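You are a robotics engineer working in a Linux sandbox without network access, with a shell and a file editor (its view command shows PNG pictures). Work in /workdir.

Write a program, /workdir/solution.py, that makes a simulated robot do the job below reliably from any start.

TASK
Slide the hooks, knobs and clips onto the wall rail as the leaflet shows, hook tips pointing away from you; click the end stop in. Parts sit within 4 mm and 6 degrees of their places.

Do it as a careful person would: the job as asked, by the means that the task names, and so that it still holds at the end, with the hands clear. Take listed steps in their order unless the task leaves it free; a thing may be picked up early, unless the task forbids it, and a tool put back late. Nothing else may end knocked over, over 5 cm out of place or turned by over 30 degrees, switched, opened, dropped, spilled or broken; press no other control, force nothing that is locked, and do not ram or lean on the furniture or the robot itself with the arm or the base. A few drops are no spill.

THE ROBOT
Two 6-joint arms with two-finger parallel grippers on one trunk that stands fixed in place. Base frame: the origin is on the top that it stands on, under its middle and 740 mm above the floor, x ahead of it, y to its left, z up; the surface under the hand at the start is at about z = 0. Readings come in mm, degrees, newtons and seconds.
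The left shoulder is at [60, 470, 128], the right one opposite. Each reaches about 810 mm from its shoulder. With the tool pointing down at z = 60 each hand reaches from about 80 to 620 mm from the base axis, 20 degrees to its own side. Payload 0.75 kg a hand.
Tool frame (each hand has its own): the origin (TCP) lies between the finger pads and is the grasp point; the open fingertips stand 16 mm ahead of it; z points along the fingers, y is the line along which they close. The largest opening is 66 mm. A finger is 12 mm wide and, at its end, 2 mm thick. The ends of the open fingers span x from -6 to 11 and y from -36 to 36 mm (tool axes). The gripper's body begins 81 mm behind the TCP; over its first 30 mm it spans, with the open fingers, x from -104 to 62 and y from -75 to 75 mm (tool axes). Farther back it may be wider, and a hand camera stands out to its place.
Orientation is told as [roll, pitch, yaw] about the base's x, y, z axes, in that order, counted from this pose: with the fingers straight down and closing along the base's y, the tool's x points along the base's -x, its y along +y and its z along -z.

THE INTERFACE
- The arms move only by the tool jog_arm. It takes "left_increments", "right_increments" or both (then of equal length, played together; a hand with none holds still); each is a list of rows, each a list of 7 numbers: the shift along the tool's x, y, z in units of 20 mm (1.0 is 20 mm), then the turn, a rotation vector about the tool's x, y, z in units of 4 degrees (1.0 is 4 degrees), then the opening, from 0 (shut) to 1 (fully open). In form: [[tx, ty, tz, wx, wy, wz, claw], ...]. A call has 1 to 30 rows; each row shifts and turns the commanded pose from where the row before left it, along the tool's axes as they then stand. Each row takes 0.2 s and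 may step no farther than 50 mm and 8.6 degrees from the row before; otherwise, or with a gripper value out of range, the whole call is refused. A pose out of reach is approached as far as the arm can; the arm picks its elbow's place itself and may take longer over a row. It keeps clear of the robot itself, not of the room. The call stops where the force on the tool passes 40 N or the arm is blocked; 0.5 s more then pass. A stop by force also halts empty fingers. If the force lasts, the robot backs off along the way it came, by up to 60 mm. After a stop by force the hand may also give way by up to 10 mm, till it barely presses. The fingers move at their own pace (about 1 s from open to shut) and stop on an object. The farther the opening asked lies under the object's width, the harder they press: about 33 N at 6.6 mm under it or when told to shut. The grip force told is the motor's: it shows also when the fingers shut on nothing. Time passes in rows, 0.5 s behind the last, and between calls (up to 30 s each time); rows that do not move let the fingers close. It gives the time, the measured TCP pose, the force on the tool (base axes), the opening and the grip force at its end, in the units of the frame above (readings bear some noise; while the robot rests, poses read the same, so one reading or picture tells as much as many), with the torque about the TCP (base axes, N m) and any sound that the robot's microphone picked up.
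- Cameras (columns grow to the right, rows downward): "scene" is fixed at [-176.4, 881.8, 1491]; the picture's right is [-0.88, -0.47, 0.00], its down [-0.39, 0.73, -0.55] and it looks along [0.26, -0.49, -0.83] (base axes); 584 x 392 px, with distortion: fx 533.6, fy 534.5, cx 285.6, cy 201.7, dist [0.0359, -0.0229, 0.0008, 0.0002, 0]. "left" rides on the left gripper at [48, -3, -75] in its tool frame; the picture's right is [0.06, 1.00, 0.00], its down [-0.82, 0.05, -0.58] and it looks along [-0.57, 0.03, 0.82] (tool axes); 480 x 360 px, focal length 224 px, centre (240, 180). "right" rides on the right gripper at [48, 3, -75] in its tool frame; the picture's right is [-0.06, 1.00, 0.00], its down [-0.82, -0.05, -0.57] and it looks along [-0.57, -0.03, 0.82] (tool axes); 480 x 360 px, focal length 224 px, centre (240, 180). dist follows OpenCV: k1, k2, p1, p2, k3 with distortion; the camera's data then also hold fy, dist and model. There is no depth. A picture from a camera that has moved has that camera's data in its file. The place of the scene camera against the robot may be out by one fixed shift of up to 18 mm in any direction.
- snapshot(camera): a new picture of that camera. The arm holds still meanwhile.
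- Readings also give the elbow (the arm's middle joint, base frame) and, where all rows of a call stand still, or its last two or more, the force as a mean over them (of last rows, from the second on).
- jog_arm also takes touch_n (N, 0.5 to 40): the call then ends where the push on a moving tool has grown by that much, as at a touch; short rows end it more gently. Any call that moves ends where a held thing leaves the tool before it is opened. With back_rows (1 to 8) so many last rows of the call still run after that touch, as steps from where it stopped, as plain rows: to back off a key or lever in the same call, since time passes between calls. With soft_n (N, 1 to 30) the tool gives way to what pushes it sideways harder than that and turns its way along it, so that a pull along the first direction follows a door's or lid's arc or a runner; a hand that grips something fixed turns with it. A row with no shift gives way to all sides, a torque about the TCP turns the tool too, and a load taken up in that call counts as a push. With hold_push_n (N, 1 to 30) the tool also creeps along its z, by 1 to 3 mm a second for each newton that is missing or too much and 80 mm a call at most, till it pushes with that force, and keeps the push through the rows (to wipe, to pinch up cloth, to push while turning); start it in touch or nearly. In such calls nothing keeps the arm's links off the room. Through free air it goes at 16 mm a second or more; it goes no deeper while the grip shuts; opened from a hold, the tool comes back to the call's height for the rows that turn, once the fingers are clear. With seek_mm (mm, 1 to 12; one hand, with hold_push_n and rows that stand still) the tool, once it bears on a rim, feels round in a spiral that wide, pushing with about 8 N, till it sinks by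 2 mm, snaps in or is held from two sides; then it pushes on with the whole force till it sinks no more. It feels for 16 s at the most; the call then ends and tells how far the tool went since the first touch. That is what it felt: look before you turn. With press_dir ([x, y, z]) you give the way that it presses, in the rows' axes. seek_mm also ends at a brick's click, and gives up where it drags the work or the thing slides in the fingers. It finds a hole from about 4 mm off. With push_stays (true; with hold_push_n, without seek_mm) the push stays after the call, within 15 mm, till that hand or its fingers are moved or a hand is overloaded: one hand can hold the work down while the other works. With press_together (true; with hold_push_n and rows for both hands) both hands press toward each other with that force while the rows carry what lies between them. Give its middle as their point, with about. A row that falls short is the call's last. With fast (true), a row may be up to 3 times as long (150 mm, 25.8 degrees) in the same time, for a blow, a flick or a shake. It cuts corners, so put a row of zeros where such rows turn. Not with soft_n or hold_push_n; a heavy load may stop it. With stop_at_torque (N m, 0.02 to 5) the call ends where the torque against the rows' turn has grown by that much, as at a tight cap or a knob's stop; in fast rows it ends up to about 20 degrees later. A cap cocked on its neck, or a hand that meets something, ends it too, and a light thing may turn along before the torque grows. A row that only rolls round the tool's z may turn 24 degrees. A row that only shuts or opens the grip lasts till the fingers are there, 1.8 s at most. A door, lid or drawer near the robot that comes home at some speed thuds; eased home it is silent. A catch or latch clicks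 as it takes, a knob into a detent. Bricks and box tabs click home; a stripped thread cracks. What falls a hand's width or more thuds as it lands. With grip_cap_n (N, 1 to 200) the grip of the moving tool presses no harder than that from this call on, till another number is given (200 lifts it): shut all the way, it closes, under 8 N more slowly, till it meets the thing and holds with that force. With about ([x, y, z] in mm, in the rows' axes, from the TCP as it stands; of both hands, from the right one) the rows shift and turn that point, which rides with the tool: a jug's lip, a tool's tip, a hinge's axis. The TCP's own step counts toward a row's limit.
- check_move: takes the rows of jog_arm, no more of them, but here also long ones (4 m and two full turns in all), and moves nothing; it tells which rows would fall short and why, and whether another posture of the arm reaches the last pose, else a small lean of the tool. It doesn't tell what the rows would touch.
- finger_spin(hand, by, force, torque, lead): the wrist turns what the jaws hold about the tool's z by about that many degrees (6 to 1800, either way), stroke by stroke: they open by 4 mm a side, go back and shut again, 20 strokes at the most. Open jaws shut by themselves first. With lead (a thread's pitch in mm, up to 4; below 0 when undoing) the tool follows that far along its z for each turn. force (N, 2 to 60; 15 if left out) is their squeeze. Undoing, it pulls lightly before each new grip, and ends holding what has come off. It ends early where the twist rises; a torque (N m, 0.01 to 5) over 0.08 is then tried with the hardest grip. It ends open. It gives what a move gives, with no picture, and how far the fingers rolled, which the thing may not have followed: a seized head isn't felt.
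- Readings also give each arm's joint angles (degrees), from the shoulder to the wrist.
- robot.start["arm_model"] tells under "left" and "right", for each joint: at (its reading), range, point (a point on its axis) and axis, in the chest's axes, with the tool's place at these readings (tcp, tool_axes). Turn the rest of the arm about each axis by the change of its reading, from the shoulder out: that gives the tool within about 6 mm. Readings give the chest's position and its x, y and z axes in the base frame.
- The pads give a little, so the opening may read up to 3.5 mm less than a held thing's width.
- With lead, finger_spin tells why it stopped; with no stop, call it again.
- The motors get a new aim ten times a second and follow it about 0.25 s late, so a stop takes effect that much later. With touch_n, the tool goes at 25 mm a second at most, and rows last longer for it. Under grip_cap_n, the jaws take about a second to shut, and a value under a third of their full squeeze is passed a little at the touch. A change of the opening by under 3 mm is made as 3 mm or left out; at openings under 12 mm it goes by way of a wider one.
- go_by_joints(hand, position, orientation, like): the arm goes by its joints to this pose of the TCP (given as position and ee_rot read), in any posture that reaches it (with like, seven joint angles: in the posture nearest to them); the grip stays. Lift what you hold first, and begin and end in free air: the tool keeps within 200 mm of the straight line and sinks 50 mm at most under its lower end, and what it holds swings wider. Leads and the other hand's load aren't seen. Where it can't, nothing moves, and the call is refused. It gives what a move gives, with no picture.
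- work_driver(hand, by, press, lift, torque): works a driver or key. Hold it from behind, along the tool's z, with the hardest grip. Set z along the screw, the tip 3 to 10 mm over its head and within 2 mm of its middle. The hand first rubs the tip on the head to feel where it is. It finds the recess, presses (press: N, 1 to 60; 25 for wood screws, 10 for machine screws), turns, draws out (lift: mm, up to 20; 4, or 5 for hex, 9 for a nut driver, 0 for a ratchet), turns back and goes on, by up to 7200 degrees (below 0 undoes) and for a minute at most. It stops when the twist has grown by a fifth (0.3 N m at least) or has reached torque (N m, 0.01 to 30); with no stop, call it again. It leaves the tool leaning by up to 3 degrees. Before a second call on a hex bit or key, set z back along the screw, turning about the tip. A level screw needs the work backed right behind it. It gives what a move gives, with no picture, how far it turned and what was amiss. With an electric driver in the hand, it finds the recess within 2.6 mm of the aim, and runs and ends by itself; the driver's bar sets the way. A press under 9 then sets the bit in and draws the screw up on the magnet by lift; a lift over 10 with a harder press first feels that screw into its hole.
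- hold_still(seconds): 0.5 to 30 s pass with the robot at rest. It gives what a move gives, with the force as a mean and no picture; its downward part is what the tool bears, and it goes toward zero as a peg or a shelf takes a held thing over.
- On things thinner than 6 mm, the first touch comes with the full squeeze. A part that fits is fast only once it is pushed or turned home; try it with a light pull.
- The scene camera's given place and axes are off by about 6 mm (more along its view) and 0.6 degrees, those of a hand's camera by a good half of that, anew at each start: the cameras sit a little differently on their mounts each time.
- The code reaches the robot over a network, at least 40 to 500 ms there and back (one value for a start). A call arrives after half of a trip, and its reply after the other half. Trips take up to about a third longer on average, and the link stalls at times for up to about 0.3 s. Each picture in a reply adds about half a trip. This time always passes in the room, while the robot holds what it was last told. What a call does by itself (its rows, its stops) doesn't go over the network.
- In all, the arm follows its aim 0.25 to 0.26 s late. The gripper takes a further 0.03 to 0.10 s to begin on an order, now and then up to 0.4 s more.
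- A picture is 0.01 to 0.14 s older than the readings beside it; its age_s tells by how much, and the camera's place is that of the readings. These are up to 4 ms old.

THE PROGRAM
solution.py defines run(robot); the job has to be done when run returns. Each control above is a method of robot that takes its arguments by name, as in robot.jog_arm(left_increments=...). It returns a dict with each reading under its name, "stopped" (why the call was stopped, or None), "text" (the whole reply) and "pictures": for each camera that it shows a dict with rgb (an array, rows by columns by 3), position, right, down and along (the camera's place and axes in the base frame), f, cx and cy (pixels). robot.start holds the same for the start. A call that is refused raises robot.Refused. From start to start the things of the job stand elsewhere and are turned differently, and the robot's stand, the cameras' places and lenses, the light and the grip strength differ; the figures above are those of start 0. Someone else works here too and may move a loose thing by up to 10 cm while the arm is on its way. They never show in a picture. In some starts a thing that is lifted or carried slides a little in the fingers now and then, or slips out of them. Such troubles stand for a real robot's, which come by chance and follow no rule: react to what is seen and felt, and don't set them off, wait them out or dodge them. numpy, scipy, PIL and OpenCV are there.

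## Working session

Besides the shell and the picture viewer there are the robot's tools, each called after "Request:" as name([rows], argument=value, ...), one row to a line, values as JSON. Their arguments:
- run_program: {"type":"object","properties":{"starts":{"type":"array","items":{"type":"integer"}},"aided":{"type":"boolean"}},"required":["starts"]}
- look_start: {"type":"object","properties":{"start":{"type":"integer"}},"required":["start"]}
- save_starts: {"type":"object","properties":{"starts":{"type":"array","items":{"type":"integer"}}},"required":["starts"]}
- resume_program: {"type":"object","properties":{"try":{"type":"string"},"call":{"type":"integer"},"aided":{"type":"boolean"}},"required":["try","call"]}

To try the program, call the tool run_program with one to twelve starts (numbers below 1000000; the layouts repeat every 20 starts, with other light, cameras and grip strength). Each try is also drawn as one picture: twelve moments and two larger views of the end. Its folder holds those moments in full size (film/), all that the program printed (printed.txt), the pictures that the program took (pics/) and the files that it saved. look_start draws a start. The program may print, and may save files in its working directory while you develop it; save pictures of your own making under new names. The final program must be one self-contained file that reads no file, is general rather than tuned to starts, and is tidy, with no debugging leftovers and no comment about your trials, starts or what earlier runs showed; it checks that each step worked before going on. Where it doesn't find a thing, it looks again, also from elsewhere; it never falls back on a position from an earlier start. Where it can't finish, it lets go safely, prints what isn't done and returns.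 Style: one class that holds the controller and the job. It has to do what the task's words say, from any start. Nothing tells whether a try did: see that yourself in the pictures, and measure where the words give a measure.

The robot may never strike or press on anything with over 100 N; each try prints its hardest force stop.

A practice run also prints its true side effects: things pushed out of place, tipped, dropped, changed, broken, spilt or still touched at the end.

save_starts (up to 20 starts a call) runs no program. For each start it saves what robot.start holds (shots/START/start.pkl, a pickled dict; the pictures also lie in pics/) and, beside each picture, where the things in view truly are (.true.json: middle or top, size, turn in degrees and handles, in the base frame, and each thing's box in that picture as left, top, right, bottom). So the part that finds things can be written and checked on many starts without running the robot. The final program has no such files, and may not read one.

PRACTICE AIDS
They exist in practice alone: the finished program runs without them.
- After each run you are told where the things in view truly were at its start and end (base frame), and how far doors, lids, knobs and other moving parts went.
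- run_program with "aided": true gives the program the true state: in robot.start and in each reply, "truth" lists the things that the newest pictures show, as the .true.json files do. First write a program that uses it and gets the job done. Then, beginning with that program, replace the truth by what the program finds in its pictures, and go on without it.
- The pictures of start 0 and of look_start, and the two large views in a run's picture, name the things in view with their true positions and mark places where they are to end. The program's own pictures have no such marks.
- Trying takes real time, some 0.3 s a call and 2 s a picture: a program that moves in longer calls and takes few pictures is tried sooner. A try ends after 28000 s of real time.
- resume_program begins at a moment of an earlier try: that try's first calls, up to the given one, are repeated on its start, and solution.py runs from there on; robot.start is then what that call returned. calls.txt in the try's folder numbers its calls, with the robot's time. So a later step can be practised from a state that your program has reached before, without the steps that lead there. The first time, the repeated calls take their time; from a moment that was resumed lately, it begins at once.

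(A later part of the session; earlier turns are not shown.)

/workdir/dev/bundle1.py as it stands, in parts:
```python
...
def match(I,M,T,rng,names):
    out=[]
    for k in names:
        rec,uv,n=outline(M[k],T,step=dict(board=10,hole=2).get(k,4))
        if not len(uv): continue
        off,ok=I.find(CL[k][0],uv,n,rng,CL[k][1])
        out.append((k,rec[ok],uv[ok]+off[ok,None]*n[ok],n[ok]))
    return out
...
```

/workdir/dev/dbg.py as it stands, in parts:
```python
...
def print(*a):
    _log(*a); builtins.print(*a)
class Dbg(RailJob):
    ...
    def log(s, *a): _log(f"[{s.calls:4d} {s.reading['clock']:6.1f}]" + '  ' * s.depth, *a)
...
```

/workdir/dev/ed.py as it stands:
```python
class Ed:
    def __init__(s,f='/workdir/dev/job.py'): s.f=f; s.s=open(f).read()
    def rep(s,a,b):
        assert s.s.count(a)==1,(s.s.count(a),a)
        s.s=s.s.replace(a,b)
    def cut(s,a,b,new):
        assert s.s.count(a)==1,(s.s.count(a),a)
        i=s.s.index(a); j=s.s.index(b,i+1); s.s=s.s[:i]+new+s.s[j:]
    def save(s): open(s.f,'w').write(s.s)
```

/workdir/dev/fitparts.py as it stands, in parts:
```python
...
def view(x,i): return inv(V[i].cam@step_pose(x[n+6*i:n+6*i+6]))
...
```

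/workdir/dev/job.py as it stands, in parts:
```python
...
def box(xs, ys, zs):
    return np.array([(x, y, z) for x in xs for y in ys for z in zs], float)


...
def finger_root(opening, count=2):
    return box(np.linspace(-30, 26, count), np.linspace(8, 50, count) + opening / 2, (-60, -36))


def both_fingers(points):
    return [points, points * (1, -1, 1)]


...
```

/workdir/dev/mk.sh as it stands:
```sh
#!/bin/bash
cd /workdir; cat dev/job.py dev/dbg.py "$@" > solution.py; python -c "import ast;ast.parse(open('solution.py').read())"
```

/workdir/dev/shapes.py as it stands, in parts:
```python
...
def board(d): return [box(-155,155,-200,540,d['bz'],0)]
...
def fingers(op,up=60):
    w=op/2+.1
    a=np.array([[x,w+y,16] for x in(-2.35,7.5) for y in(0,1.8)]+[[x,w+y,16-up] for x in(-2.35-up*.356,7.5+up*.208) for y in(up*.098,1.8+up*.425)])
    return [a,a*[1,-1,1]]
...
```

Request:
run_program(starts=[3,5,4,7,8,9], aided=true)

```text
start 3: the program ran to its end; ended at 715 s after 566 calls; force stops 0; side effects: none; picture: runs/018_start3/film.png
truly, at the start (base frame, mm): broom clip middle [455.0, 270.0, 48.0], turned -90.0 degrees; sliding hook middle [292.0, -220.0, 47.0], turned -90.0 degrees; sliding knob middle [310.0, 345.0, 43.0], turned -90.0 degrees; sliding hook middle [387.0, -295.0, 47.0], turned -90.0 degrees; broom clip middle [310.0, 270.0, 48.0], turned -90.0 degrees; sliding hook middle [387.0, -220.0, 47.0], turned -90.0 degrees; sliding knob middle [290.0, -295.0, 43.0], turned -90.0 degrees; sliding hook middle [457.0, 345.0, 47.0], turned -90.0 degrees; end stop middle [475.0, -257.0, 30.0], turned -90.0 degrees; wall rail middle [375.0, 25.0, 31.0], turned -90.0 degrees; hook rail jig board middle [375.0, 25.0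, 17.0], turned -90.0 degrees; hook rail leaflet middle [640.0, 25.0, 133.0], turned -90.0 degrees
truly, at the end (base frame, mm): broom clip middle [375.0, 26.0, 53.0], turned -90.0 degrees; sliding hook middle [377.0, 64.0, 52.0], turned -90.0 degrees; sliding knob middle [375.0, 96.0, 48.0], turned -90.0 degrees; sliding hook middle [378.0, -12.0, 52.0], turned -90.0 degrees; broom clip middle [374.0, 166.0, 53.0], turned -90.0 degrees; sliding hook middle [377.0, 128.0, 52.0], turned -90.0 degrees; sliding knob middle [376.0, -44.0, 48.0], turned -90.0 degrees; sliding hook middle [378.0, -76.0, 52.0], turned -90.0 degrees; end stop middle [376.0, -118.0, 31.0], turned -90.0 degrees; folded yellow t-shirt middle [315.0, -522.0, 31.0], turned -89.0 degrees; folded yellow t-shirt middle [325.0, -518.0, 10.0], turned -91.0 degrees; yellow t-shirt middle [610.0, -516.0, 28.0], its own corners (two of the hem, then the upper outer ends) [[547.0, -498.0, 2.0], [576.0, -585.0, 2.0], [606.0, -612.0, 1.0], [566.0, -433.0, 1.0]], the middle of its top edge [710.0, -537.0, 2.0], 20% lying open; wall rail middle [375.0, 26.0, 31.0], turned -90.0 degrees; hook rail jig board middle [375.0, 25.0, 17.0], turned -90.0 degrees
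Done: all parts are on the rail and the end stop has clicked in.

start 5: the program ran to its end; ended at 849 s after 637 calls; force stops 0; side effects: none; picture: runs/018_start5/film.png
truly, at the start (base frame, mm): broom clip middle [455.0, 370.0, 48.0], turned -90.0 degrees; sliding hook middle [292.0, -120.0, 47.0], turned -90.0 degrees; sliding knob middle [310.0, 445.0, 43.0], turned -90.0 degrees; sliding hook middle [387.0, -195.0, 47.0], turned -90.0 degrees; broom clip middle [310.0, 370.0, 48.0], turned -90.0 degrees; sliding hook middle [387.0, -120.0, 47.0], turned -90.0 degrees; sliding knob middle [290.0, -195.0, 43.0], turned -90.0 degrees; sliding hook middle [457.0, 445.0, 47.0], turned -90.0 degrees; end stop middle [475.0, -157.0, 30.0], turned -90.0 degrees; wall rail middle [375.0, 125.0, 31.0], turned -90.0 degrees; hook rail jig board middle [375.0, 125.0, 17.0], turned -90.0 degrees; hook rail leaflet middle [640.0, 125.0, 133.0], turned -90.0 degrees
truly, at the end (base frame, mm): broom clip middle [375.0, 126.0, 53.0], turned -90.0 degrees; sliding hook middle [378.0, 164.0, 52.0], turned -90.0 degrees; sliding knob middle [375.0, 196.0, 48.0], turned -90.0 degrees; sliding hook middle [378.0, 88.0, 52.0], turned -90.0 degrees; broom clip middle [375.0, 266.0, 53.0], turned -90.0 degrees; sliding hook middle [377.0, 228.0, 52.0], turned -90.0 degrees; sliding knob middle [376.0, 56.0, 48.0], turned -90.0 degrees; sliding hook middle [379.0, 24.0, 52.0], turned -90.0 degrees; end stop middle [376.0, -17.0, 31.0], turned -90.0 degrees; folded yellow t-shirt middle [315.0, -422.0, 31.0], turned -89.0 degrees; folded yellow t-shirt middle [325.0, -418.0, 10.0], turned -91.0 degrees; wall rail middle [376.0, 126.0, 31.0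], turned -90.0 degrees; hook rail jig board middle [375.0, 126.0, 17.0], turned -90.0 degrees; yellow t-shirt middle [610.0, -416.0, 28.0], its own corners (two of the hem, then the upper outer ends) [[547.0, -398.0, 2.0], [576.0, -485.0, 2.0], [606.0, -512.0, 1.0], [566.0, -334.0, 1.0]], the middle of its top edge [710.0, -437.0, 2.0], 20% lying open; hook rail leaflet middle [640.0, 125.0, 133.0], turned -90.0 degrees
Done: all parts are on the rail and the end stop has clicked in.

start 4: the program ran to its end; ended at 999 s after 608 calls; force stops 0; side effects: none; picture: runs/018_start4/film.png
truly, at the start (base frame, mm): broom clip middle [455.0, 320.0, 48.0], turned -90.0 degrees; sliding hook middle [292.0, -170.0, 47.0], turned -90.0 degrees; sliding knob middle [310.0, 395.0, 43.0], turned -90.0 degrees; sliding hook middle [387.0, -245.0, 47.0], turned -90.0 degrees; broom clip middle [310.0, 320.0, 48.0], turned -90.0 degrees; sliding hook middle [387.0, -170.0, 47.0], turned -90.0 degrees; sliding knob middle [290.0, -245.0, 43.0], turned -90.0 degrees; sliding hook middle [457.0, 395.0, 47.0], turned -90.0 degrees; end stop middle [475.0, -207.0, 30.0], turned -90.0 degrees; wall rail middle [375.0, 75.0, 31.0], turned -90.0 degrees; hook rail jig board middle [375.0, 75.0, 17.0], turned -90.0 degrees; hook rail leaflet middle [640.0, 75.0, 133.0], turned -90.0 degrees
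truly, at the end (base frame, mm): broom clip middle [375.0, 77.0, 53.0], turned -90.0 degrees; sliding hook middle [377.0, 115.0, 52.0], turned -90.0 degrees; sliding knob middle [375.0, 147.0, 48.0], turned -90.0 degrees; sliding hook middle [378.0, 39.0, 52.0], turned -90.0 degrees; broom clip middle [375.0, 217.0, 53.0], turned -90.0 degrees; sliding hook middle [377.0, 179.0, 52.0], turned -90.0 degrees; sliding knob middle [376.0, 7.0, 48.0], turned -90.0 degrees; sliding hook middle [379.0, -25.0, 52.0], turned -90.0 degrees; end stop middle [376.0, -67.0, 31.0], turned -90.0 degrees; folded yellow t-shirt middle [315.0, -472.0, 31.0], turned -89.0 degrees; folded yellow t-shirt middle [325.0, -468.0, 10.0], turned -91.0 degrees; wall rail middle [376.0, 77.0, 31.0], turned -90.0 degrees; yellow t-shirt middle [610.0, -466.0, 28.0], its own corners (two of the hem, then the upper outer ends) [[547.0, -448.0, 2.0], [576.0, -535.0, 2.0], [606.0, -562.0, 1.0], [566.0, -384.0, 1.0]], the middle of its top edge [710.0, -487.0, 2.0], 20% lying open; hook rail jig board middle [375.0, 77.0, 17.0], turned -90.0 degrees; hook rail leaflet middle [640.0, 75.0, 133.0], turned -90.0 degrees
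Done: all parts are on the rail and the end stop has clicked in.

start 7: the program ran to its end; ended at 793 s after 606 calls; force stops 0; side effects: none; picture: runs/018_start7/film.png
truly, at the start (base frame, mm): broom clip middle [455.0, 320.0, 48.0], turned -90.0 degrees; sliding hook middle [292.0, -170.0, 47.0], turned -90.0 degrees; sliding knob middle [310.0, 395.0, 43.0], turned -90.0 degrees; sliding hook middle [387.0, -245.0, 47.0], turned -90.0 degrees; broom clip middle [310.0, 320.0, 48.0], turned -90.0 degrees; sliding hook middle [387.0, -170.0, 47.0], turned -90.0 degrees; sliding knob middle [290.0, -245.0, 43.0], turned -90.0 degrees; sliding hook middle [457.0, 395.0, 47.0], turned -90.0 degrees; end stop middle [475.0, -207.0, 30.0], turned -90.0 degrees; wall rail middle [375.0, 75.0, 31.0], turned -90.0 degrees; hook rail jig board middle [375.0, 75.0, 17.0], turned -90.0 degrees; hook rail leaflet middle [640.0, 75.0, 133.0], turned -90.0 degrees
truly, at the end (base frame, mm): broom clip middle [376.0, 75.0, 53.0], turned -90.0 degrees; sliding hook middle [378.0, 113.0, 52.0], turned -90.0 degrees; sliding knob middle [375.0, 145.0, 48.0], turned -90.0 degrees; sliding hook middle [378.0, 37.0, 52.0], turned -90.0 degrees; broom clip middle [374.0, 215.0, 53.0], turned -90.0 degrees; sliding hook middle [377.0, 177.0, 52.0], turned -90.0 degrees; sliding knob middle [376.0, 5.0, 48.0], turned -90.0 degrees; sliding hook middle [378.0, -27.0, 52.0], turned -90.0 degrees; end stop middle [376.0, -68.0, 31.0], turned -90.0 degrees; folded yellow t-shirt middle [315.0, -472.0, 31.0], turned -89.0 degrees; folded yellow t-shirt middle [325.0, -468.0, 10.0], turned -91.0 degrees; wall rail middle [375.0, 75.0, 31.0], turned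 -90.0 degrees; yellow t-shirt middle [610.0, -466.0, 28.0], its own corners (two of the hem, then the upper outer ends) [[547.0, -448.0, 2.0], [576.0, -535.0, 2.0], [606.0, -562.0, 1.0], [566.0, -384.0, 1.0]], the middle of its top edge [710.0, -487.0, 2.0], 20% lying open; hook rail jig board middle [375.0, 75.0, 17.0], turned -90.0 degrees; hook rail leaflet middle [640.0, 75.0, 133.0], turned -90.0 degrees
Trying again: the hook isn't where it was
Done: all parts are on the rail and the end stop has clicked in.

start 8: the program ran to its end; ended at 819 s after 626 calls; force stops 0; side effects: none; picture: runs/018_start8/film.png
truly, at the start (base frame, mm): broom clip middle [455.0, 270.0, 48.0], turned -90.0 degrees; sliding hook middle [292.0, -220.0, 47.0], turned -90.0 degrees; sliding knob middle [310.0, 345.0, 43.0], turned -90.0 degrees; sliding hook middle [387.0, -295.0, 47.0], turned -90.0 degrees; broom clip middle [310.0, 270.0, 48.0], turned -90.0 degrees; sliding hook middle [387.0, -220.0, 47.0], turned -90.0 degrees; sliding knob middle [290.0, -295.0, 43.0], turned -90.0 degrees; sliding hook middle [457.0, 345.0, 47.0], turned -90.0 degrees; end stop middle [475.0, -257.0, 30.0], turned -90.0 degrees; wall rail middle [375.0, 25.0, 31.0], turned -90.0 degrees; hook rail jig board middle [375.0, 25.0, 17.0], turned -90.0 degrees; hook rail leaflet middle [640.0, 25.0, 133.0], turned -90.0 degrees
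truly, at the end (base frame, mm): broom clip middle [374.0, 165.0, 53.0], turned -90.0 degrees; sliding hook middle [377.0, 63.0, 52.0], turned -90.0 degrees; sliding knob middle [375.0, 95.0, 48.0], turned -90.0 degrees; sliding hook middle [378.0, -13.0, 52.0], turned -90.0 degrees; broom clip middle [375.0, 25.0, 53.0], turned -90.0 degrees; sliding hook middle [377.0, 127.0, 52.0], turned -90.0 degrees; sliding knob middle [376.0, -45.0, 48.0], turned -90.0 degrees; sliding hook middle [378.0, -77.0, 52.0], turned -90.0 degrees; end stop middle [376.0, -118.0, 31.0], turned -90.0 degrees; folded yellow t-shirt middle [315.0, -522.0, 31.0], turned -89.0 degrees; folded yellow t-shirt middle [325.0, -518.0, 10.0], turned -91.0 degrees; yellow t-shirt middle [610.0, -516.0, 28.0], its own corners (two of the hem, then the upper outer ends) [[547.0, -498.0, 2.0], [576.0, -585.0, 2.0], [606.0, -612.0, 1.0], [566.0, -434.0, 1.0]], the middle of its top edge [710.0, -537.0, 2.0], 20% lying open; wall rail middle [375.0, 25.0, 31.0], turned -90.0 degrees; hook rail jig board middle [375.0, 25.0, 17.0], turned -90.0 degrees
Trying again: the clip isn't where it was
Done: all parts are on the rail and the end stop has clicked in.

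start 9: the program ran to its end; ended at 1010 s after 636 calls; force stops 0; side effects: none; picture: runs/018_start9/film.png
truly, at the start (base frame, mm): broom clip middle [455.0, 320.0, 48.0], turned -90.0 degrees; sliding hook middle [292.0, -170.0, 47.0], turned -90.0 degrees; sliding knob middle [310.0, 395.0, 43.0], turned -90.0 degrees; sliding hook middle [387.0, -245.0, 47.0], turned -90.0 degrees; broom clip middle [310.0, 320.0, 48.0], turned -90.0 degrees; sliding hook middle [387.0, -170.0, 47.0], turned -90.0 degrees; sliding knob middle [290.0, -245.0, 43.0], turned -90.0 degrees; sliding hook middle [457.0, 395.0, 47.0], turned -90.0 degrees; end stop middle [475.0, -207.0, 30.0], turned -90.0 degrees; wall rail middle [375.0, 75.0, 31.0], turned -90.0 degrees; hook rail jig board middle [375.0, 75.0, 17.0], turned -90.0 degrees; hook rail leaflet middle [640.0, 75.0, 133.0], turned -90.0 degrees
truly, at the end (base frame, mm): broom clip middle [375.0, 76.0, 53.0], turned -90.0 degrees; sliding hook middle [377.0, 114.0, 52.0], turned -90.0 degrees; sliding knob middle [375.0, 146.0, 48.0], turned -90.0 degrees; sliding hook middle [377.0, 38.0, 52.0], turned -90.0 degrees; broom clip middle [374.0, 216.0, 53.0], turned -90.0 degrees; sliding hook middle [377.0, 178.0, 52.0], turned -90.0 degrees; sliding knob middle [376.0, 5.0, 48.0], turned -90.0 degrees; sliding hook middle [378.0, -27.0, 52.0], turned -90.0 degrees; end stop middle [376.0, -68.0, 31.0], turned -90.0 degrees; folded yellow t-shirt middle [315.0, -472.0, 31.0], turned -89.0 degrees; folded yellow t-shirt middle [325.0, -468.0, 10.0], turned -91.0 degrees; wall rail middle [375.0, 76.0, 31.0], turned -90.0 degrees; yellow t-shirt middle [610.0, -466.0, 28.0],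 its own corners (two of the hem, then the upper outer ends) [[547.0, -448.0, 2.0], [576.0, -535.0, 2.0], [606.0, -562.0, 1.0], [566.0, -384.0, 1.0]], the middle of its top edge [710.0, -487.0, 2.0], 20% lying open; hook rail jig board middle [375.0, 75.0, 17.0], turned -90.0 degrees; hook rail leaflet middle [640.0, 75.0, 133.0], turned -90.0 degrees
Done: all parts are on the rail and the end stop has clicked in.
```

```bash
cd /workdir; cat > dev/stats.py <<'E'
import re,sys,numpy as np,glob
for d in sys.argv[1:]:
    L=open(d+'/log.txt').read().split('\n')
    rail=[];board=[];tilts=[];F=[];cnt={}
    for l in L:
        m=re.search(r"TRUE \('([\w ]+)', (.*)\)",l)
        if m:
            v=[int(x) for x in m[2].split(',')]
            if m[1]=='wall rail': rail.append(v)
            elif 'board' in m[1]: board.append(v)
            elif 'leaflet' not in m[1] and v[4]>6: tilts.append((m[1].split()[-1],v[4],l[1:5].strip()))
        m=re.search(r"F \[([^\]]*)\]",l)
        if m: F.append([float(x) for x in m[1].split(',')]+[int(l[1:5])])
        m=re.match(r"\[[^\]]*\]\s+([A-Z_]{4,})",l)
        if m: cnt[m[1]]=cnt.get(m[1],0)+1
    F=np.array(F); lat=np.hypot(F[:,0],F[:,1])
    rail=np.array(rail);board=np.array(board)
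    if len(rail): print(d[5:],'rail zmax',rail[:,2].max(),'tilt',rail[:,4].max(),'board moved',np.abs(board-board[0]).max(0)[[0,1,3]],end=' ')
    print('Flat',lat.max().round(1),'@',int(F[lat.argmax(),3]),'Fz',np.sort(F[:,2])[::-1][:4],{k:cnt.get(k,0) for k in ('PICK','THREAD','LAND','SLIDE','SEAT_STOP','FIND_IN_HAND','LOST','SURVEY')},tilts[:5])
E
python dev/stats.py runs/018_*; grep -h "PICK" runs/018_start8/log.txt runs/018_start7/log.txt| cut -c1-160
```

```text
018_start3 rail zmax 31 tilt 0 board moved [0 0 0] Flat 10.5 @ 522 Fz [20.4 16.9 13.1 12.7] {'PICK': 18, 'THREAD': 8, 'LAND': 9, 'SLIDE': 13, 'SEAT_STOP': 1, 'FIND_IN_HAND': 1, 'LOST': 0, 'SURVEY': 2} []
018_start4 rail zmax 31 tilt 0 board moved [0 2 0] Flat 15.4 @ 380 Fz [20.3 17.5 14.  12.7] {'PICK': 19, 'THREAD': 8, 'LAND': 10, 'SLIDE': 14, 'SEAT_STOP': 1, 'FIND_IN_HAND': 0, 'LOST': 0, 'SURVEY': 2} []
018_start5 rail zmax 31 tilt 0 board moved [0 0 0] Flat 17.9 @ 294 Fz [16.8 13.8 13.6 13.6] {'PICK': 20, 'THREAD': 8, 'LAND': 10, 'SLIDE': 15, 'SEAT_STOP': 1, 'FIND_IN_HAND': 0, 'LOST': 0, 'SURVEY': 2} []
018_start7 rail zmax 31 tilt 0 board moved [0 0 0] Flat 12.5 @ 467 Fz [18.3 17.2 15.6 14.2] {'PICK': 19, 'THREAD': 8, 'LAND': 9, 'SLIDE': 13, 'SEAT_STOP': 1, 'FIND_IN_HAND': 0, 'LOST': 1, 'SURVEY': 2} []
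018_start8 rail zmax 31 tilt 0 board moved [0 0 0] Flat 13.7 @ 489 Fz [18.3 15.3 13.4 12.8] {'PICK': 20, 'THREAD': 8, 'LAND': 9, 'SLIDE': 14, 'SEAT_STOP': 1, 'FIND_IN_HAND': 0, 'LOST': 1, 'SURVEY': 4} []
018_start9 rail zmax 31 tilt 0 board moved [0 0 0] Flat 16.0 @ 608 Fz [17.3 13.7 13.6 13.2] {'PICK': 19, 'THREAD': 8, 'LAND': 11, 'SLIDE': 14, 'SEAT_STOP': 3, 'FIND_IN_HAND': 0, 'LOST': 0, 'SURVEY': 2} []
[  27   45.7]   PICK left clip [-65.4 415.8   0. ] tips [0. 0. 5.] z axis [  -0.   -0. -100.] y axis [-1.  0.  0.] clearance 40.2
[  48   75.3]   PICK left clip [ 80.6 416.    0.1] tips [0. 0. 5.] z axis [  -0.   -0. -100.] y axis [-1.  0.  0.] clearance 42.2
[  72  107.0]   PICK right clip [-97.7 162.8  -0.1] tips [0.  2.5 5. ] z axis [ -0.  17. -98.] y axis [-1.  0.  0.] clearance 34.3
[ 108  152.6]   PICK left clip [ -0. 122.   0.] tips [ 0.  -2.5  7. ] z axis [ -0. -17. -98.] y axis [-1.  0.  0.] clearance 173.3
[ 141  196.8]   PICK right hook [ 10.1 -75.6  -0.2] tips [0.  4.5 5. ] z axis [ -0.  31. -95.] y axis [-1.  0.  0.] clearance 5.4
[ 174  236.8]   PICK left hook [  0.1 125.7   0.1] tips [ 0.  -2.5  7. ] z axis [ -0. -17. -98.] y axis [-1.  0.  0.] clearance 133.4
[ 207  280.9]   PICK left knob [-65.4 490.8   0.3] tips [ 0.  -2.5  5. ] z axis [ -0. -17. -98.] y axis [-1.  0.  0.] clearance 6.3
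[ 231  312.0]   PICK right knob [-100.1  164.6    0.2] tips [0.  2.5 5. ] z axis [ -0.  17. -98.] y axis [-1.  0.  0.] clearance 36.4
[ 271  362.2]   PICK left knob [  0.1 173.7   0.2] tips [0. 0. 7.] z axis [  -0.   -0. -100.] y axis [-1.  0.  0.] clearance 65.4
[ 295  394.2]   PICK right hook [-85.9 -75.6   0.2] tips [0.  2.5 5. ] z axis [ -0.  17. -98.] y axis [-1.  0.  0.] clearance 40.4
[ 328  435.0]   PICK left hook [  0.3 123.8   0. ] tips [ 0.  -2.5  7. ] z axis [ -0. -17. -98.] y axis [-1.  0.  0.] clearance 70.7
[ 353  467.2]   PICK left clip [-130.4  457.     7.7] tips [0. 0. 5.] z axis [  -0.   -0. -100.] y axis [-1.  0.  0.] clearance 103.6
[ 375  496.3]   PICK right clip [-99.6 164.7  -0.6] tips [0.  2.5 5. ] z axis [ -0.  17. -98.] y axis [-1.  0.  0.] clearance 21.9
[ 411  541.2]   PICK left clip [  1.3 123.3  -0.2] tips [ 0.  -2.5  7. ] z axis [ -0. -17. -98.] y axis [-1.  0.  0.] clearance 45.7
[ 428  564.3]   PICK left clip [  1.1 123.1  -0. ] tips [ 0.  -2.5  7. ] z axis [ -0. -17. -98.] y axis [-1.  0.  0.] clearance 45.8
[ 454  594.2]   PICK right hook [  10.1 -150.2   -0.1] tips [0.  2.5 5. ] z axis [ -0.  17. -98.] y axis [-1.  0.  0.] clearance 13.0
[ 494  644.9]   PICK right knob [ -85.6 -150.6   -0.1] tips [0.  2.5 5. ] z axis [ -0.  17. -98.] y axis [-1.  0.  0.] clearance 97.5
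[ 526  683.4]   PICK left hook [ 80.6 490.8  -0.2] tips [0. 0. 5.] z axis [  -0.   -0. -100.] y axis [-1.  0.  0.] clearance 122.4
[ 551  717.8]   PICK right hook [-100.   164.3    0. ] tips [0.  2.5 5. ] z axis [ -0.  17. -98.] y axis [-1.  0.  0.] clearance 12.7
[ 586  762.1]   PICK right stop [ 100.8 -112.4   -0.3] tips [0. 0. 5.] z axis [  -0.   -0. -100.] y axis [-1.  0.  0.] clearance 84.0
[  27   43.6]   PICK left clip [-65.3 415.6  -0.1] tips [0. 0. 5.] z axis [  -0.   -0. -100.] y axis [-1.  0.  0.] clearance 40.2
[  53   77.8]   PICK right clip [-100.1  105.     0.1] tips [0.  2.5 5. ] z axis [ -0.  17. -98.] y axis [-1.  0.  0.] clearance 41.0
[  97  135.0]   PICK left clip [  0.2 118.9   0.2] tips [0. 0. 7.] z axis [  -0.   -0. -100.] y axis [-1.  0.  0.] clearance 162.5
[ 131  179.3]   PICK right hook [ 10.4 -75.4  -0. ] tips [0.  2.5 5. ] z axis [ -0.  17. -98.] y axis [-1.  0.  0.] clearance 5.0
[ 164  219.3]   PICK left hook [  0.3 118.5   0. ] tips [0. 0. 7.] z axis [  -0.   -0. -100.] y axis [-1.  0.  0.] clearance 147.0
[ 192  255.1]   PICK left knob [-65.7 491.1   0.8] tips [0. 0. 5.] z axis [  -0.   -0. -100.] y axis [-1.  0.  0.] clearance 58.8
[ 214  284.6]   PICK right knob [-98.6 102.8   0.1] tips [0.  2.5 5. ] z axis [ -0.  17. -98.] y axis [-1.  0.  0.] clearance 40.5
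[ 249  329.2]   PICK left knob [  0.3 123.6   0. ] tips [0. 0. 7.] z axis [  -0.   -0. -100.] y axis [-1.  0.  0.] clearance 113.3
[ 278  366.6]   PICK right hook [-85.5 -75.5  -0.4] tips [0.  2.5 5. ] z axis [ -0.  17. -98.] y axis [-1.  0.  0.] clearance 40.1
[ 313  410.0]   PICK left hook [ -0.  120.8  -0.3] tips [0. 0. 7.] z axis [  -0.   -0. -100.] y axis [-1.  0.  0.] clearance 80.4
[ 339  444.3]   PICK left clip [ 81.2 415.9  -1.4] tips [0. 0. 5.] z axis [  -0.   -0. -100.] y axis [-1.  0.  0.] clearance 43.0
[ 370  484.8]   PICK right clip [-99.2 103.8  -0. ] tips [0.  2.5 5. ] z axis [ -0.  17. -98.] y axis [-1.  0.  0.] clearance 40.7
[ 409  534.2]   PICK left clip [  0.8 117.6  -0.1] tips [0. 0. 7.] z axis [  -0.   -0. -100.] y axis [-1.  0.  0.] clearance 57.7
[ 436  569.7]   PICK right hook [  10.4 -150.2    0.2] tips [0.  2.5 5. ] z axis [ -0.  17. -98.] y axis [-1.  0.  0.] clearance 13.1
[ 472  614.4]   PICK right knob [ -85.2 -149.9   -0.3] tips [0.  2.5 5. ] z axis [ -0.  17. -98.] y axis [-1.  0.  0.] clearance 97.0
[ 504  653.5]   PICK left hook [ 80.6 490.5  -0.4] tips [0. 0. 5.] z axis [  -0.   -0. -100.] y axis [-1.  0.  0.] clearance 122.5
[ 530  689.8]   PICK right hook [-100.2  106.    -0.1] tips [0.  2.5 5. ] z axis [ -0.  17. -98.] y axis [-1.  0.  0.] clearance 11.4
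[ 533  697.4]   PICK right hook [-100.9  202.2   -1.2] tips [0.  4.5 5. ] z axis [ -0.  31. -95.] y axis [-1.  0.  0.] clearance 12.9
[ 567  736.8]   PICK right stop [ 100.1 -112.     0.2] tips [0. 0. 5.] z axis [  -0.   -0. -100.] y axis [-1.  0.  0.] clearance 84.3
```

```bash
cd /workdir; show(){ awk -v a=$2 -v b=$3 '{n=substr($0,2,4)+0} n>=a && n<=b' runs/$1/log.txt | grep -v "LOOK" | cut -c1-${W:-150}; }; show 018_start5 286 300; echo; show 018_start4 374 386; echo; show 018_start9 590 630
```

```text
[ 286  385.2]            held hook 0.89 rail-rel [-86.8 -76.   19.4   0.3   0.1  -0.8] tips in part [-0.   2.7  4.4] op 29.2
[ 287  388.4]       move right [ 0.7 30.  24.4] err [-1.2  0.7 -0.4] [ 0.1 -0.1  0.1] F [-3.7, -4.0, -1.2] lag [-0.2  0.1 -0.6 -0.2  0.4  0. ]
[ 288  388.4]            held hook 0.89 rail-rel [ 0.9 26.9 19.4  0.  -0.2  0.1] tips in part [-0.   2.7  4.4] op 29.2
[ 288  388.4]     LAND right 27.0 
[ 289  390.1]          TRUE ('sliding hook', 377, -16, 63, -90, 0)
[ 289  390.1]       move right [ 0.1 30.1 20.4] err [ 0.   0.5 -0.6] [-0.2  0.1 -0. ] F [0.4, 0.0, 0.5] lag [-0.1 -0.2 -0.3 -0.3  0.1  0.1]
[ 290  390.1]            held hook 0.89 rail-rel [ 0.1 27.2 15.4 -0.   0.2  0.2] tips in part [-0.   2.8  4.4] op 29.2
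[ 291  391.9]        nudge [-0.1 30.2 11.4] err [-0.   0.3  0.9] [-0.2 -0.2  0. ] F [1.0, 0.1, 0.7]
[ 292  391.9]            held hook 0.89 rail-rel [ 0.  26.9  7.4  0.1  0.2 -0. ] tips in part [-0.   2.8  4.3] op 29.2
[ 293  393.6]        nudge [-0.2 30.3  5.3] err [0.5 0.8 3.9] [-0.1 -0.4  0.2] F [0.3, 0.2, 12.7]
[ 294  396.0]        TRUE ('sliding hook', 383, -8, 53, -90, 1)
[ 294  396.0]     move right [-0.2 46.3  5.3] err [ 5.9 -8.7  3.7] [0.5 0.6 0. ] F [-7.4, -16.3, 7.0] lag [-0.1 -0.2 -0.2 -0.4  0.   0.1]
[ 295  396.0]          held hook 0.89 rail-rel [ 4.7 34.   4.4 -0.3 -0.5 -0.3] tips in part [-0.   2.8  4.3] op 29.2
[ 296  398.2]        TRUE ('sliding hook', 380, -16, 53, -90, 1)
[ 296  398.2]     move right [ 0.3 28.4  5.3] err [1.5 1.7 3.9] [ 0.7 -0.6  0.2] F [2.9, 4.6, 3.1] lag [-0.1 -0.2 -0.2 -0.4  0.   0.1]
[ 297  398.2]          held hook 0.85 rail-rel [ 2.  27.2  4.4  1.1 -0.7 -0.2] tips in part [-0.1  2.8  4.2] op 29.2
[ 297  398.2]     LAND right 27.0 
[ 298  400.1]          TRUE ('sliding hook', 380, -17, 63, -90, 1)
[ 298  400.1]       move right [ 0.8 30.6 20.2] err [ 1.3 -1.4 -1.4] [-0.   0.1  0.3] F [-2.2, -4.3, -0.3] lag [ 0.1 -0.3 -0.3 -0.3  0.1  0. ]
[ 299  400.1]            held hook 0.89 rail-rel [ 1.5 24.9 14.3 -0.3  0.1 -0.3] tips in part [-0.   2.8  4.3] op 29.2
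[ 300  401.9]        nudge [ 0.8 30.8 20.3] err [ 0.  -0.4 -1.2] [0.  0.3 0.1] F [-3.2, -3.8, -0.2]

[ 374  615.0]            held clip 0.85 rail-rel [ 2.  26.5 22.4  0.5 -0.2  0. ] tips in part [-0.1  2.   5.6] op 29.2
[ 374  615.0]     LAND right 25.0 
[ 375  617.6]       move right [-0.5 27.9 21.6] err [ 0.1 -1.   0.1] [ 0.3  0.  -0.1] F [1.1, -0.3, 0.4] lag [ 0.1 -0.1 -0.2  0.1  0.1  0.2]
[ 376  617.6]            held clip 0.84 rail-rel [ 0.3 24.1 15.6 -0.1 -0.4  0.1] tips in part [-0.1  2.   5.5] op 29.2
[ 377  620.0]          TRUE ('broom clip', 375, -69, 55, -90, 1)
[ 377  620.0]        nudge [-0.4 28.  12.5] err [-0.2 -0.7 -1. ] [ 0.4  0.1 -0.1] F [0.6, 0.5, 1.4]
[ 378  620.0]            held clip 0.85 rail-rel [ 0.1 24.6  6.  -0.  -0.4  0.1] tips in part [-0.   2.1  5.4] op 29.2
[ 379  622.5]          TRUE ('broom clip', 377, -66, 53, -90, 1)
[ 379  622.5]        nudge [-0.4 28.1  6.4] err [2.4 2.7 3.3] [ 0.3 -0.  -0.3] F [-1.7, -4.5, 1.3]
[ 380  624.8]        TRUE ('broom clip', 379, -64, 53, -90, 1)
[ 380  624.8]        TRUE ('broom clip', 375, 217, 53, -90, 0)
[ 380  624.8]        TRUE ('wall rail', 376, 77, 31, -90, 0)
[ 380  624.8]     move right [-0.3 40.1  6.4] err [ 4.6 -7.1  3.3] [-0.1  0.8 -0.1] F [-5.3, -14.5, 5.9] lag [ 0.1  0.  -0.7 -0.   0.6  0.2]
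[ 381  624.8]          held clip 0.83 rail-rel [ 3.2 28.8  4.  -0.5  0.1 -0.1] tips in part [-0.   2.1  5.4] op 29.2
[ 382  627.4]     move right [ 0.6 26.2  6.4] err [0.3 2.7 2.8] [-0.1 -0.2  0.1] F [2.7, 4.5, 1.4] lag [ 0.1  0.  -0.7 -0.   0.6  0.2]
[ 383  627.4]          held clip 0.84 rail-rel [ 0.7 25.5  3.8  0.5  0.  -0.1] tips in part [-0.1  2.1  5.4] op 29.2
[ 383  627.4]     LAND right 25.0 
[ 384  630.2]          TRUE ('broom clip', 376, -68, 63, -90, 1)
[ 384  630.2]       move right [ 0.8 28.3 21.4] err [-0.4 -0.2 -1.9] [-0.3  0.2  0.1] F [0.3, -0.9, -2.6] lag [ 0.1 -0.3 -0.5 -0.1  0.3  0.2]
[ 385  630.2]            held clip 0.85 rail-rel [ 0.1 24.8 13.7 -0.2  0.2 -0.2] tips in part [-0.   2.1  5.5] op 29.2
[ 386  632.7]        nudge [ 0.9 28.4 12.5] err [1.  0.5 2.6] [ 0.1 -0.2  0.3] F [0.0, 0.4, 0.9]

[ 590  934.0]        TRUE ('end stop', 378, -69, 36, -90, 2)
[ 590  934.0]     move right [ 0.8 25.9  2.6] err [2.4 0.3 4.2] [ 0.6 -0.4 -0.2] F [-1.4, -3.1, 0.7] lag [-0.  -0.5 -0.4 -0.1  0.3 -0.1]
[ 591  934.0]          held stop 0.93 rail-rel [ 2.4 25.   5.  -0.5 -0.6  0.2] tips in part [ 0.1 -0.7  1.9] op 39.4
[ 592  936.7]        TRUE ('end stop', 377, -67, 36, -90, 2)
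[ 592  936.7]     move right [ 0.8 28.3  2.6] err [ 1.  -1.9  4. ] [ 0.2  0.1 -0.2] F [-5.1, -8.8, 2.6] lag [-0.  -0.5 -0.4 -0.1  0.3 -0.1]
[ 593  936.7]          held stop 0.96 rail-rel [ 1.1 26.2  4.5 -1.  -0.3  0.3] tips in part [ 0.1 -0.7  1.9] op 39.4
[ 594  939.4]     move right [ 1.  30.8  2.6] err [ 1.1 -4.4  4. ] [ 0.1  0.2 -0.2] F [-5.3, -10.6, 2.8] lag [-0.  -0.5 -0.4 -0.1  0.3 -0.1]
[ 595  939.4]          held stop 0.96 rail-rel [ 1.  26.2  4.5 -1.1 -0.   0.3] tips in part [ 0.1 -0.7  1.9] op 39.4
[ 595  939.4]   SEAT_STOP right
[ 595  939.4]     LAND right 21.5 
[ 596  942.1]       move right [ 1.2 21.6 17.9] err [-0.  -0.6 -1.3] [ 0.1  0.  -0.2] F [1.6, 4.3, -1.2] lag [-0.  -0.5 -0.7 -0.   0.6  0. ]
[ 597  942.1]            held stop 1.00 rail-rel [ 0.2 20.8 14.6 -0.2 -0.   0.1] tips in part [ 0.1 -0.6  1.8] op 39.4
[ 598  944.4]          TRUE ('end stop', 376, -73, 41, -89, 1)
[ 598  944.4]        nudge [ 1.1 21.7  8.8] err [0.1 0.2 2.5] [ 0.3 -0.3 -0.2] F [0.1, 1.0, 0.6]
[ 599  946.1]        nudge [ 1.1 21.7  8.8] err [-1.5 -1.2 -1.4] [-0.1  0.4 -0.3] F [-1.3, -2.3, -0.1]
[ 600  947.8]        nudge [ 1.1 21.7  8.8] err [0.4 1.8 0.5] [ 0.3 -0.2 -0.3] F [-1.8, -2.5, -0.3]
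[ 601  949.4]        nudge [ 1.1 21.7  8.8] err [0.2 0.9 0. ] [ 0.2 -0.  -0.2] F [0.9, 0.8, 0.7]
[ 602  949.4]            held stop 0.99 rail-rel [ 0.3 22.2  6.8  0.  -0.2  0.2] tips in part [ 0.1 -0.6  1.8] op 39.4
[ 603  951.7]          TRUE ('end stop', 376, -73, 35, -90, 1)
[ 603  951.7]        nudge [ 1.1 21.7  2.8] err [-0.2 -0.2  3.1] [ 0.2  0.1 -0.1] F [0.3, 0.9, 13.7]
[ 604  953.7]     move right [ 1.1 26.2  2.8] err [ 1.1 -1.4  3. ] [-0.1  0.2  0.2] F [-3.3, -5.2, 2.2] lag [-0.1 -0.2 -0.6  0.   0.7 -0. ]
[ 605  953.7]          held stop 0.97 rail-rel [ 0.7 23.8  4.  -0.  -0.  -0.1] tips in part [ 0.1 -0.7  1.9] op 39.4
[ 606  956.4]     move right [ 1.1 28.7  2.8] err [ 0.1 -2.3  2.6] [-0.5  0.7  0.1] F [-7.7, -12.9, 3.5] lag [-0.1 -0.2 -0.6  0.   0.7 -0. ]
[ 607  956.4]          held stop 0.94 rail-rel [ 0.3 26.3  3.3 -0.5  0.5  0.1] tips in part [ 0.1 -0.7  1.9] op 39.4
[ 608  959.1]     move right [ 1.1 31.2  2.8] err [ 0.3 -4.6  2.8] [-0.5  0.8 -0.1] F [-7.8, -14.0, 5.4] lag [-0.1 -0.2 -0.6  0.   0.7 -0. ]
[ 609  959.1]          held stop 0.96 rail-rel [ 0.3 26.2  3.3 -0.6  0.6  0.1] tips in part [ 0.1 -0.7  1.9] op 39.4
[ 609  959.1]   SEAT_STOP right
[ 609  959.1]     LAND right 21.5 
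[ 610  961.8]          TRUE ('end stop', 378, -73, 45, -90, 2)
[ 610  961.8]       move right [ 1.3 21.6 17.9] err [ 1.2 -0.3 -2. ] [-0.1  0.4  0. ] F [3.5, 3.9, -0.8] lag [-0.1 -0.7 -0.1  0.2  0.4 -0. ]
[ 611  961.8]            held stop 1.00 rail-rel [ 1.4 20.5 14.2 -0.7  0.1 -0.1] tips in part [ 0.1 -0.6  1.8] op 39.4
[ 612  964.1]        nudge [ 1.2 21.7  8.8] err [ 0.5 -1.8 -0.6] [ 0.3  0.2 -0. ] F [3.6, 3.5, -0.5]
[ 613  965.8]          TRUE ('end stop', 377, -70, 42, -89, 1)
[ 613  965.8]        nudge [ 1.2 21.7  8.8] err [0.6 2.4 3.5] [ 0.7 -0.2 -0.3] F [-1.1, -0.5, -2.5]
[ 614  967.4]        nudge [ 1.2 21.7  8.8] err [-1.2 -1.7 -0.6] [ 0.1  0.4 -0.1] F [1.3, 1.6, 0.9]
[ 615  969.1]          TRUE ('end stop', 377, -73, 39, -90, 2)
[ 615  969.1]        nudge [ 1.2 21.7  8.8] err [ 0.8 -0.6  0.5] [ 0.4  0.2 -0.1] F [-2.8, -3.8, -0.9]
[ 616  969.1]            held stop 0.98 rail-rel [ 0.7 20.9  7.5 -0.2 -0.4  0.1] tips in part [ 0.1 -0.6  1.8] op 39.4
[ 617  971.4]        nudge [ 1.2 21.7  2.8] err [0.8 0.2 3.4] [ 0.6 -0.1 -0.2] F [1.8, 0.5, 9.6]
[ 618  973.5]        TRUE ('end stop', 376, -68, 32, -90, 1)
[ 618  973.5]     move right [ 1.2 26.2  2.8] err [-0.5 -0.4  0.3] [-0.1 -0.3  0.2] F [-2.8, -4.6, -0.7] lag [ 0.  -0.2 -0.5  0.3  0.4  0. ]
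[ 619  973.5]          held stop 0.97 rail-rel [-0.3 25.7  0.9  0.5  0.2 -0.2] tips in part [ 0.1 -0.7  1.9] op 39.4
[ 619  973.5]   PRESS_STOP right
[ 620  976.2]     move right [ 0.8 26.2 -3.2] err [0.5 0.3 5.5] [ 0.1 -0.3  0.3] F [-1.9, -2.8, 13.6] lag [ 0.  -0.2 -0.5  0.3  0.4  0. ]
[ 621  978.2]     move right [ 0.8 26.2 -6.2] err [0.5 0.2 8.3] [ 0.2 -0.3  0.2] F [-2.7, -4.2, 13.2] lag [ 0.  -0.2 -0.5  0.3  0.4  0. ]
[ 622  980.5]     TEXT ['heard: snap']
[ 622  980.5]     move right [ 0.8 26.2 -9.2] err [ 0.2 -0.1 10.8] [ 0.1 -0.2  0.1] F [-2.7, -6.3, 17.3] lag [ 0.  -0.2 -0.5  0.3  0.4  0. ]
[ 622  980.5]   RELEASE right
[ 625  986.1]   move right [ 0.3 26.6 76. ] err [-0.6 -0.4 -1. ] [-0.3  0.1 -0.2] F [0.3, 0.7, -0.9] lag [ 0.1 -0.4 -0.5  0.   0.3  0.2]
[ 626  986.1] INSPECT
[ 626  986.1]   PARK right
[ 627  990.3]     move right [ -30.2 -276.4  200. ] err [-2.4 -1.8  5.7] [ 0.3 -1.2  0.3] F [3.3, 1.8, 1.2] lag [ 0.9  0.7 -0.4 -0.9  0.   0.6]
[ 628  993.6]   move left [  0. 190. 100.] err [-0.6  0.1 -2.1] [ 0.1 -0.3 -0. ] F [-2.9, 3.0, -1.3] lag [-0.1 -0.8 -0.1  0.6  0.1 -0.4]
[ 629  993.6]   PARK left
[ 630  997.6]     move left [-34.4 463.4 200.8] err [-1.7 -1.1  2. ] [ 0.7  0.5 -0. ] F [2.2, -2.0, 0.8] lag [-0.1  0.1 -0.4  0.1  0.4 -0.4]
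```

```bash
cd /workdir; python - <<'E'
import sys; sys.path.insert(0,'dev')
from ed import Ed
e=Ed()
e.cut("def finger_root(opening","def both_fingers","")
e.rep("""        view.fingers.depth = 2
""","""        root = box((-30, 26), (opening / 2 + 8, opening / 2 + 50), (-60, -36))
        view.fingers.depth = 2
""")
e.rep("both_fingers(finger_root(opening))","both_fingers(root)")
e.rep("for up in range(0, 56, 4)] + [finger_root(opening, 8)])","for up in range(0, 68, 4)])")
e.save()
E
dev/mk.sh
```

```text
(no output)
```

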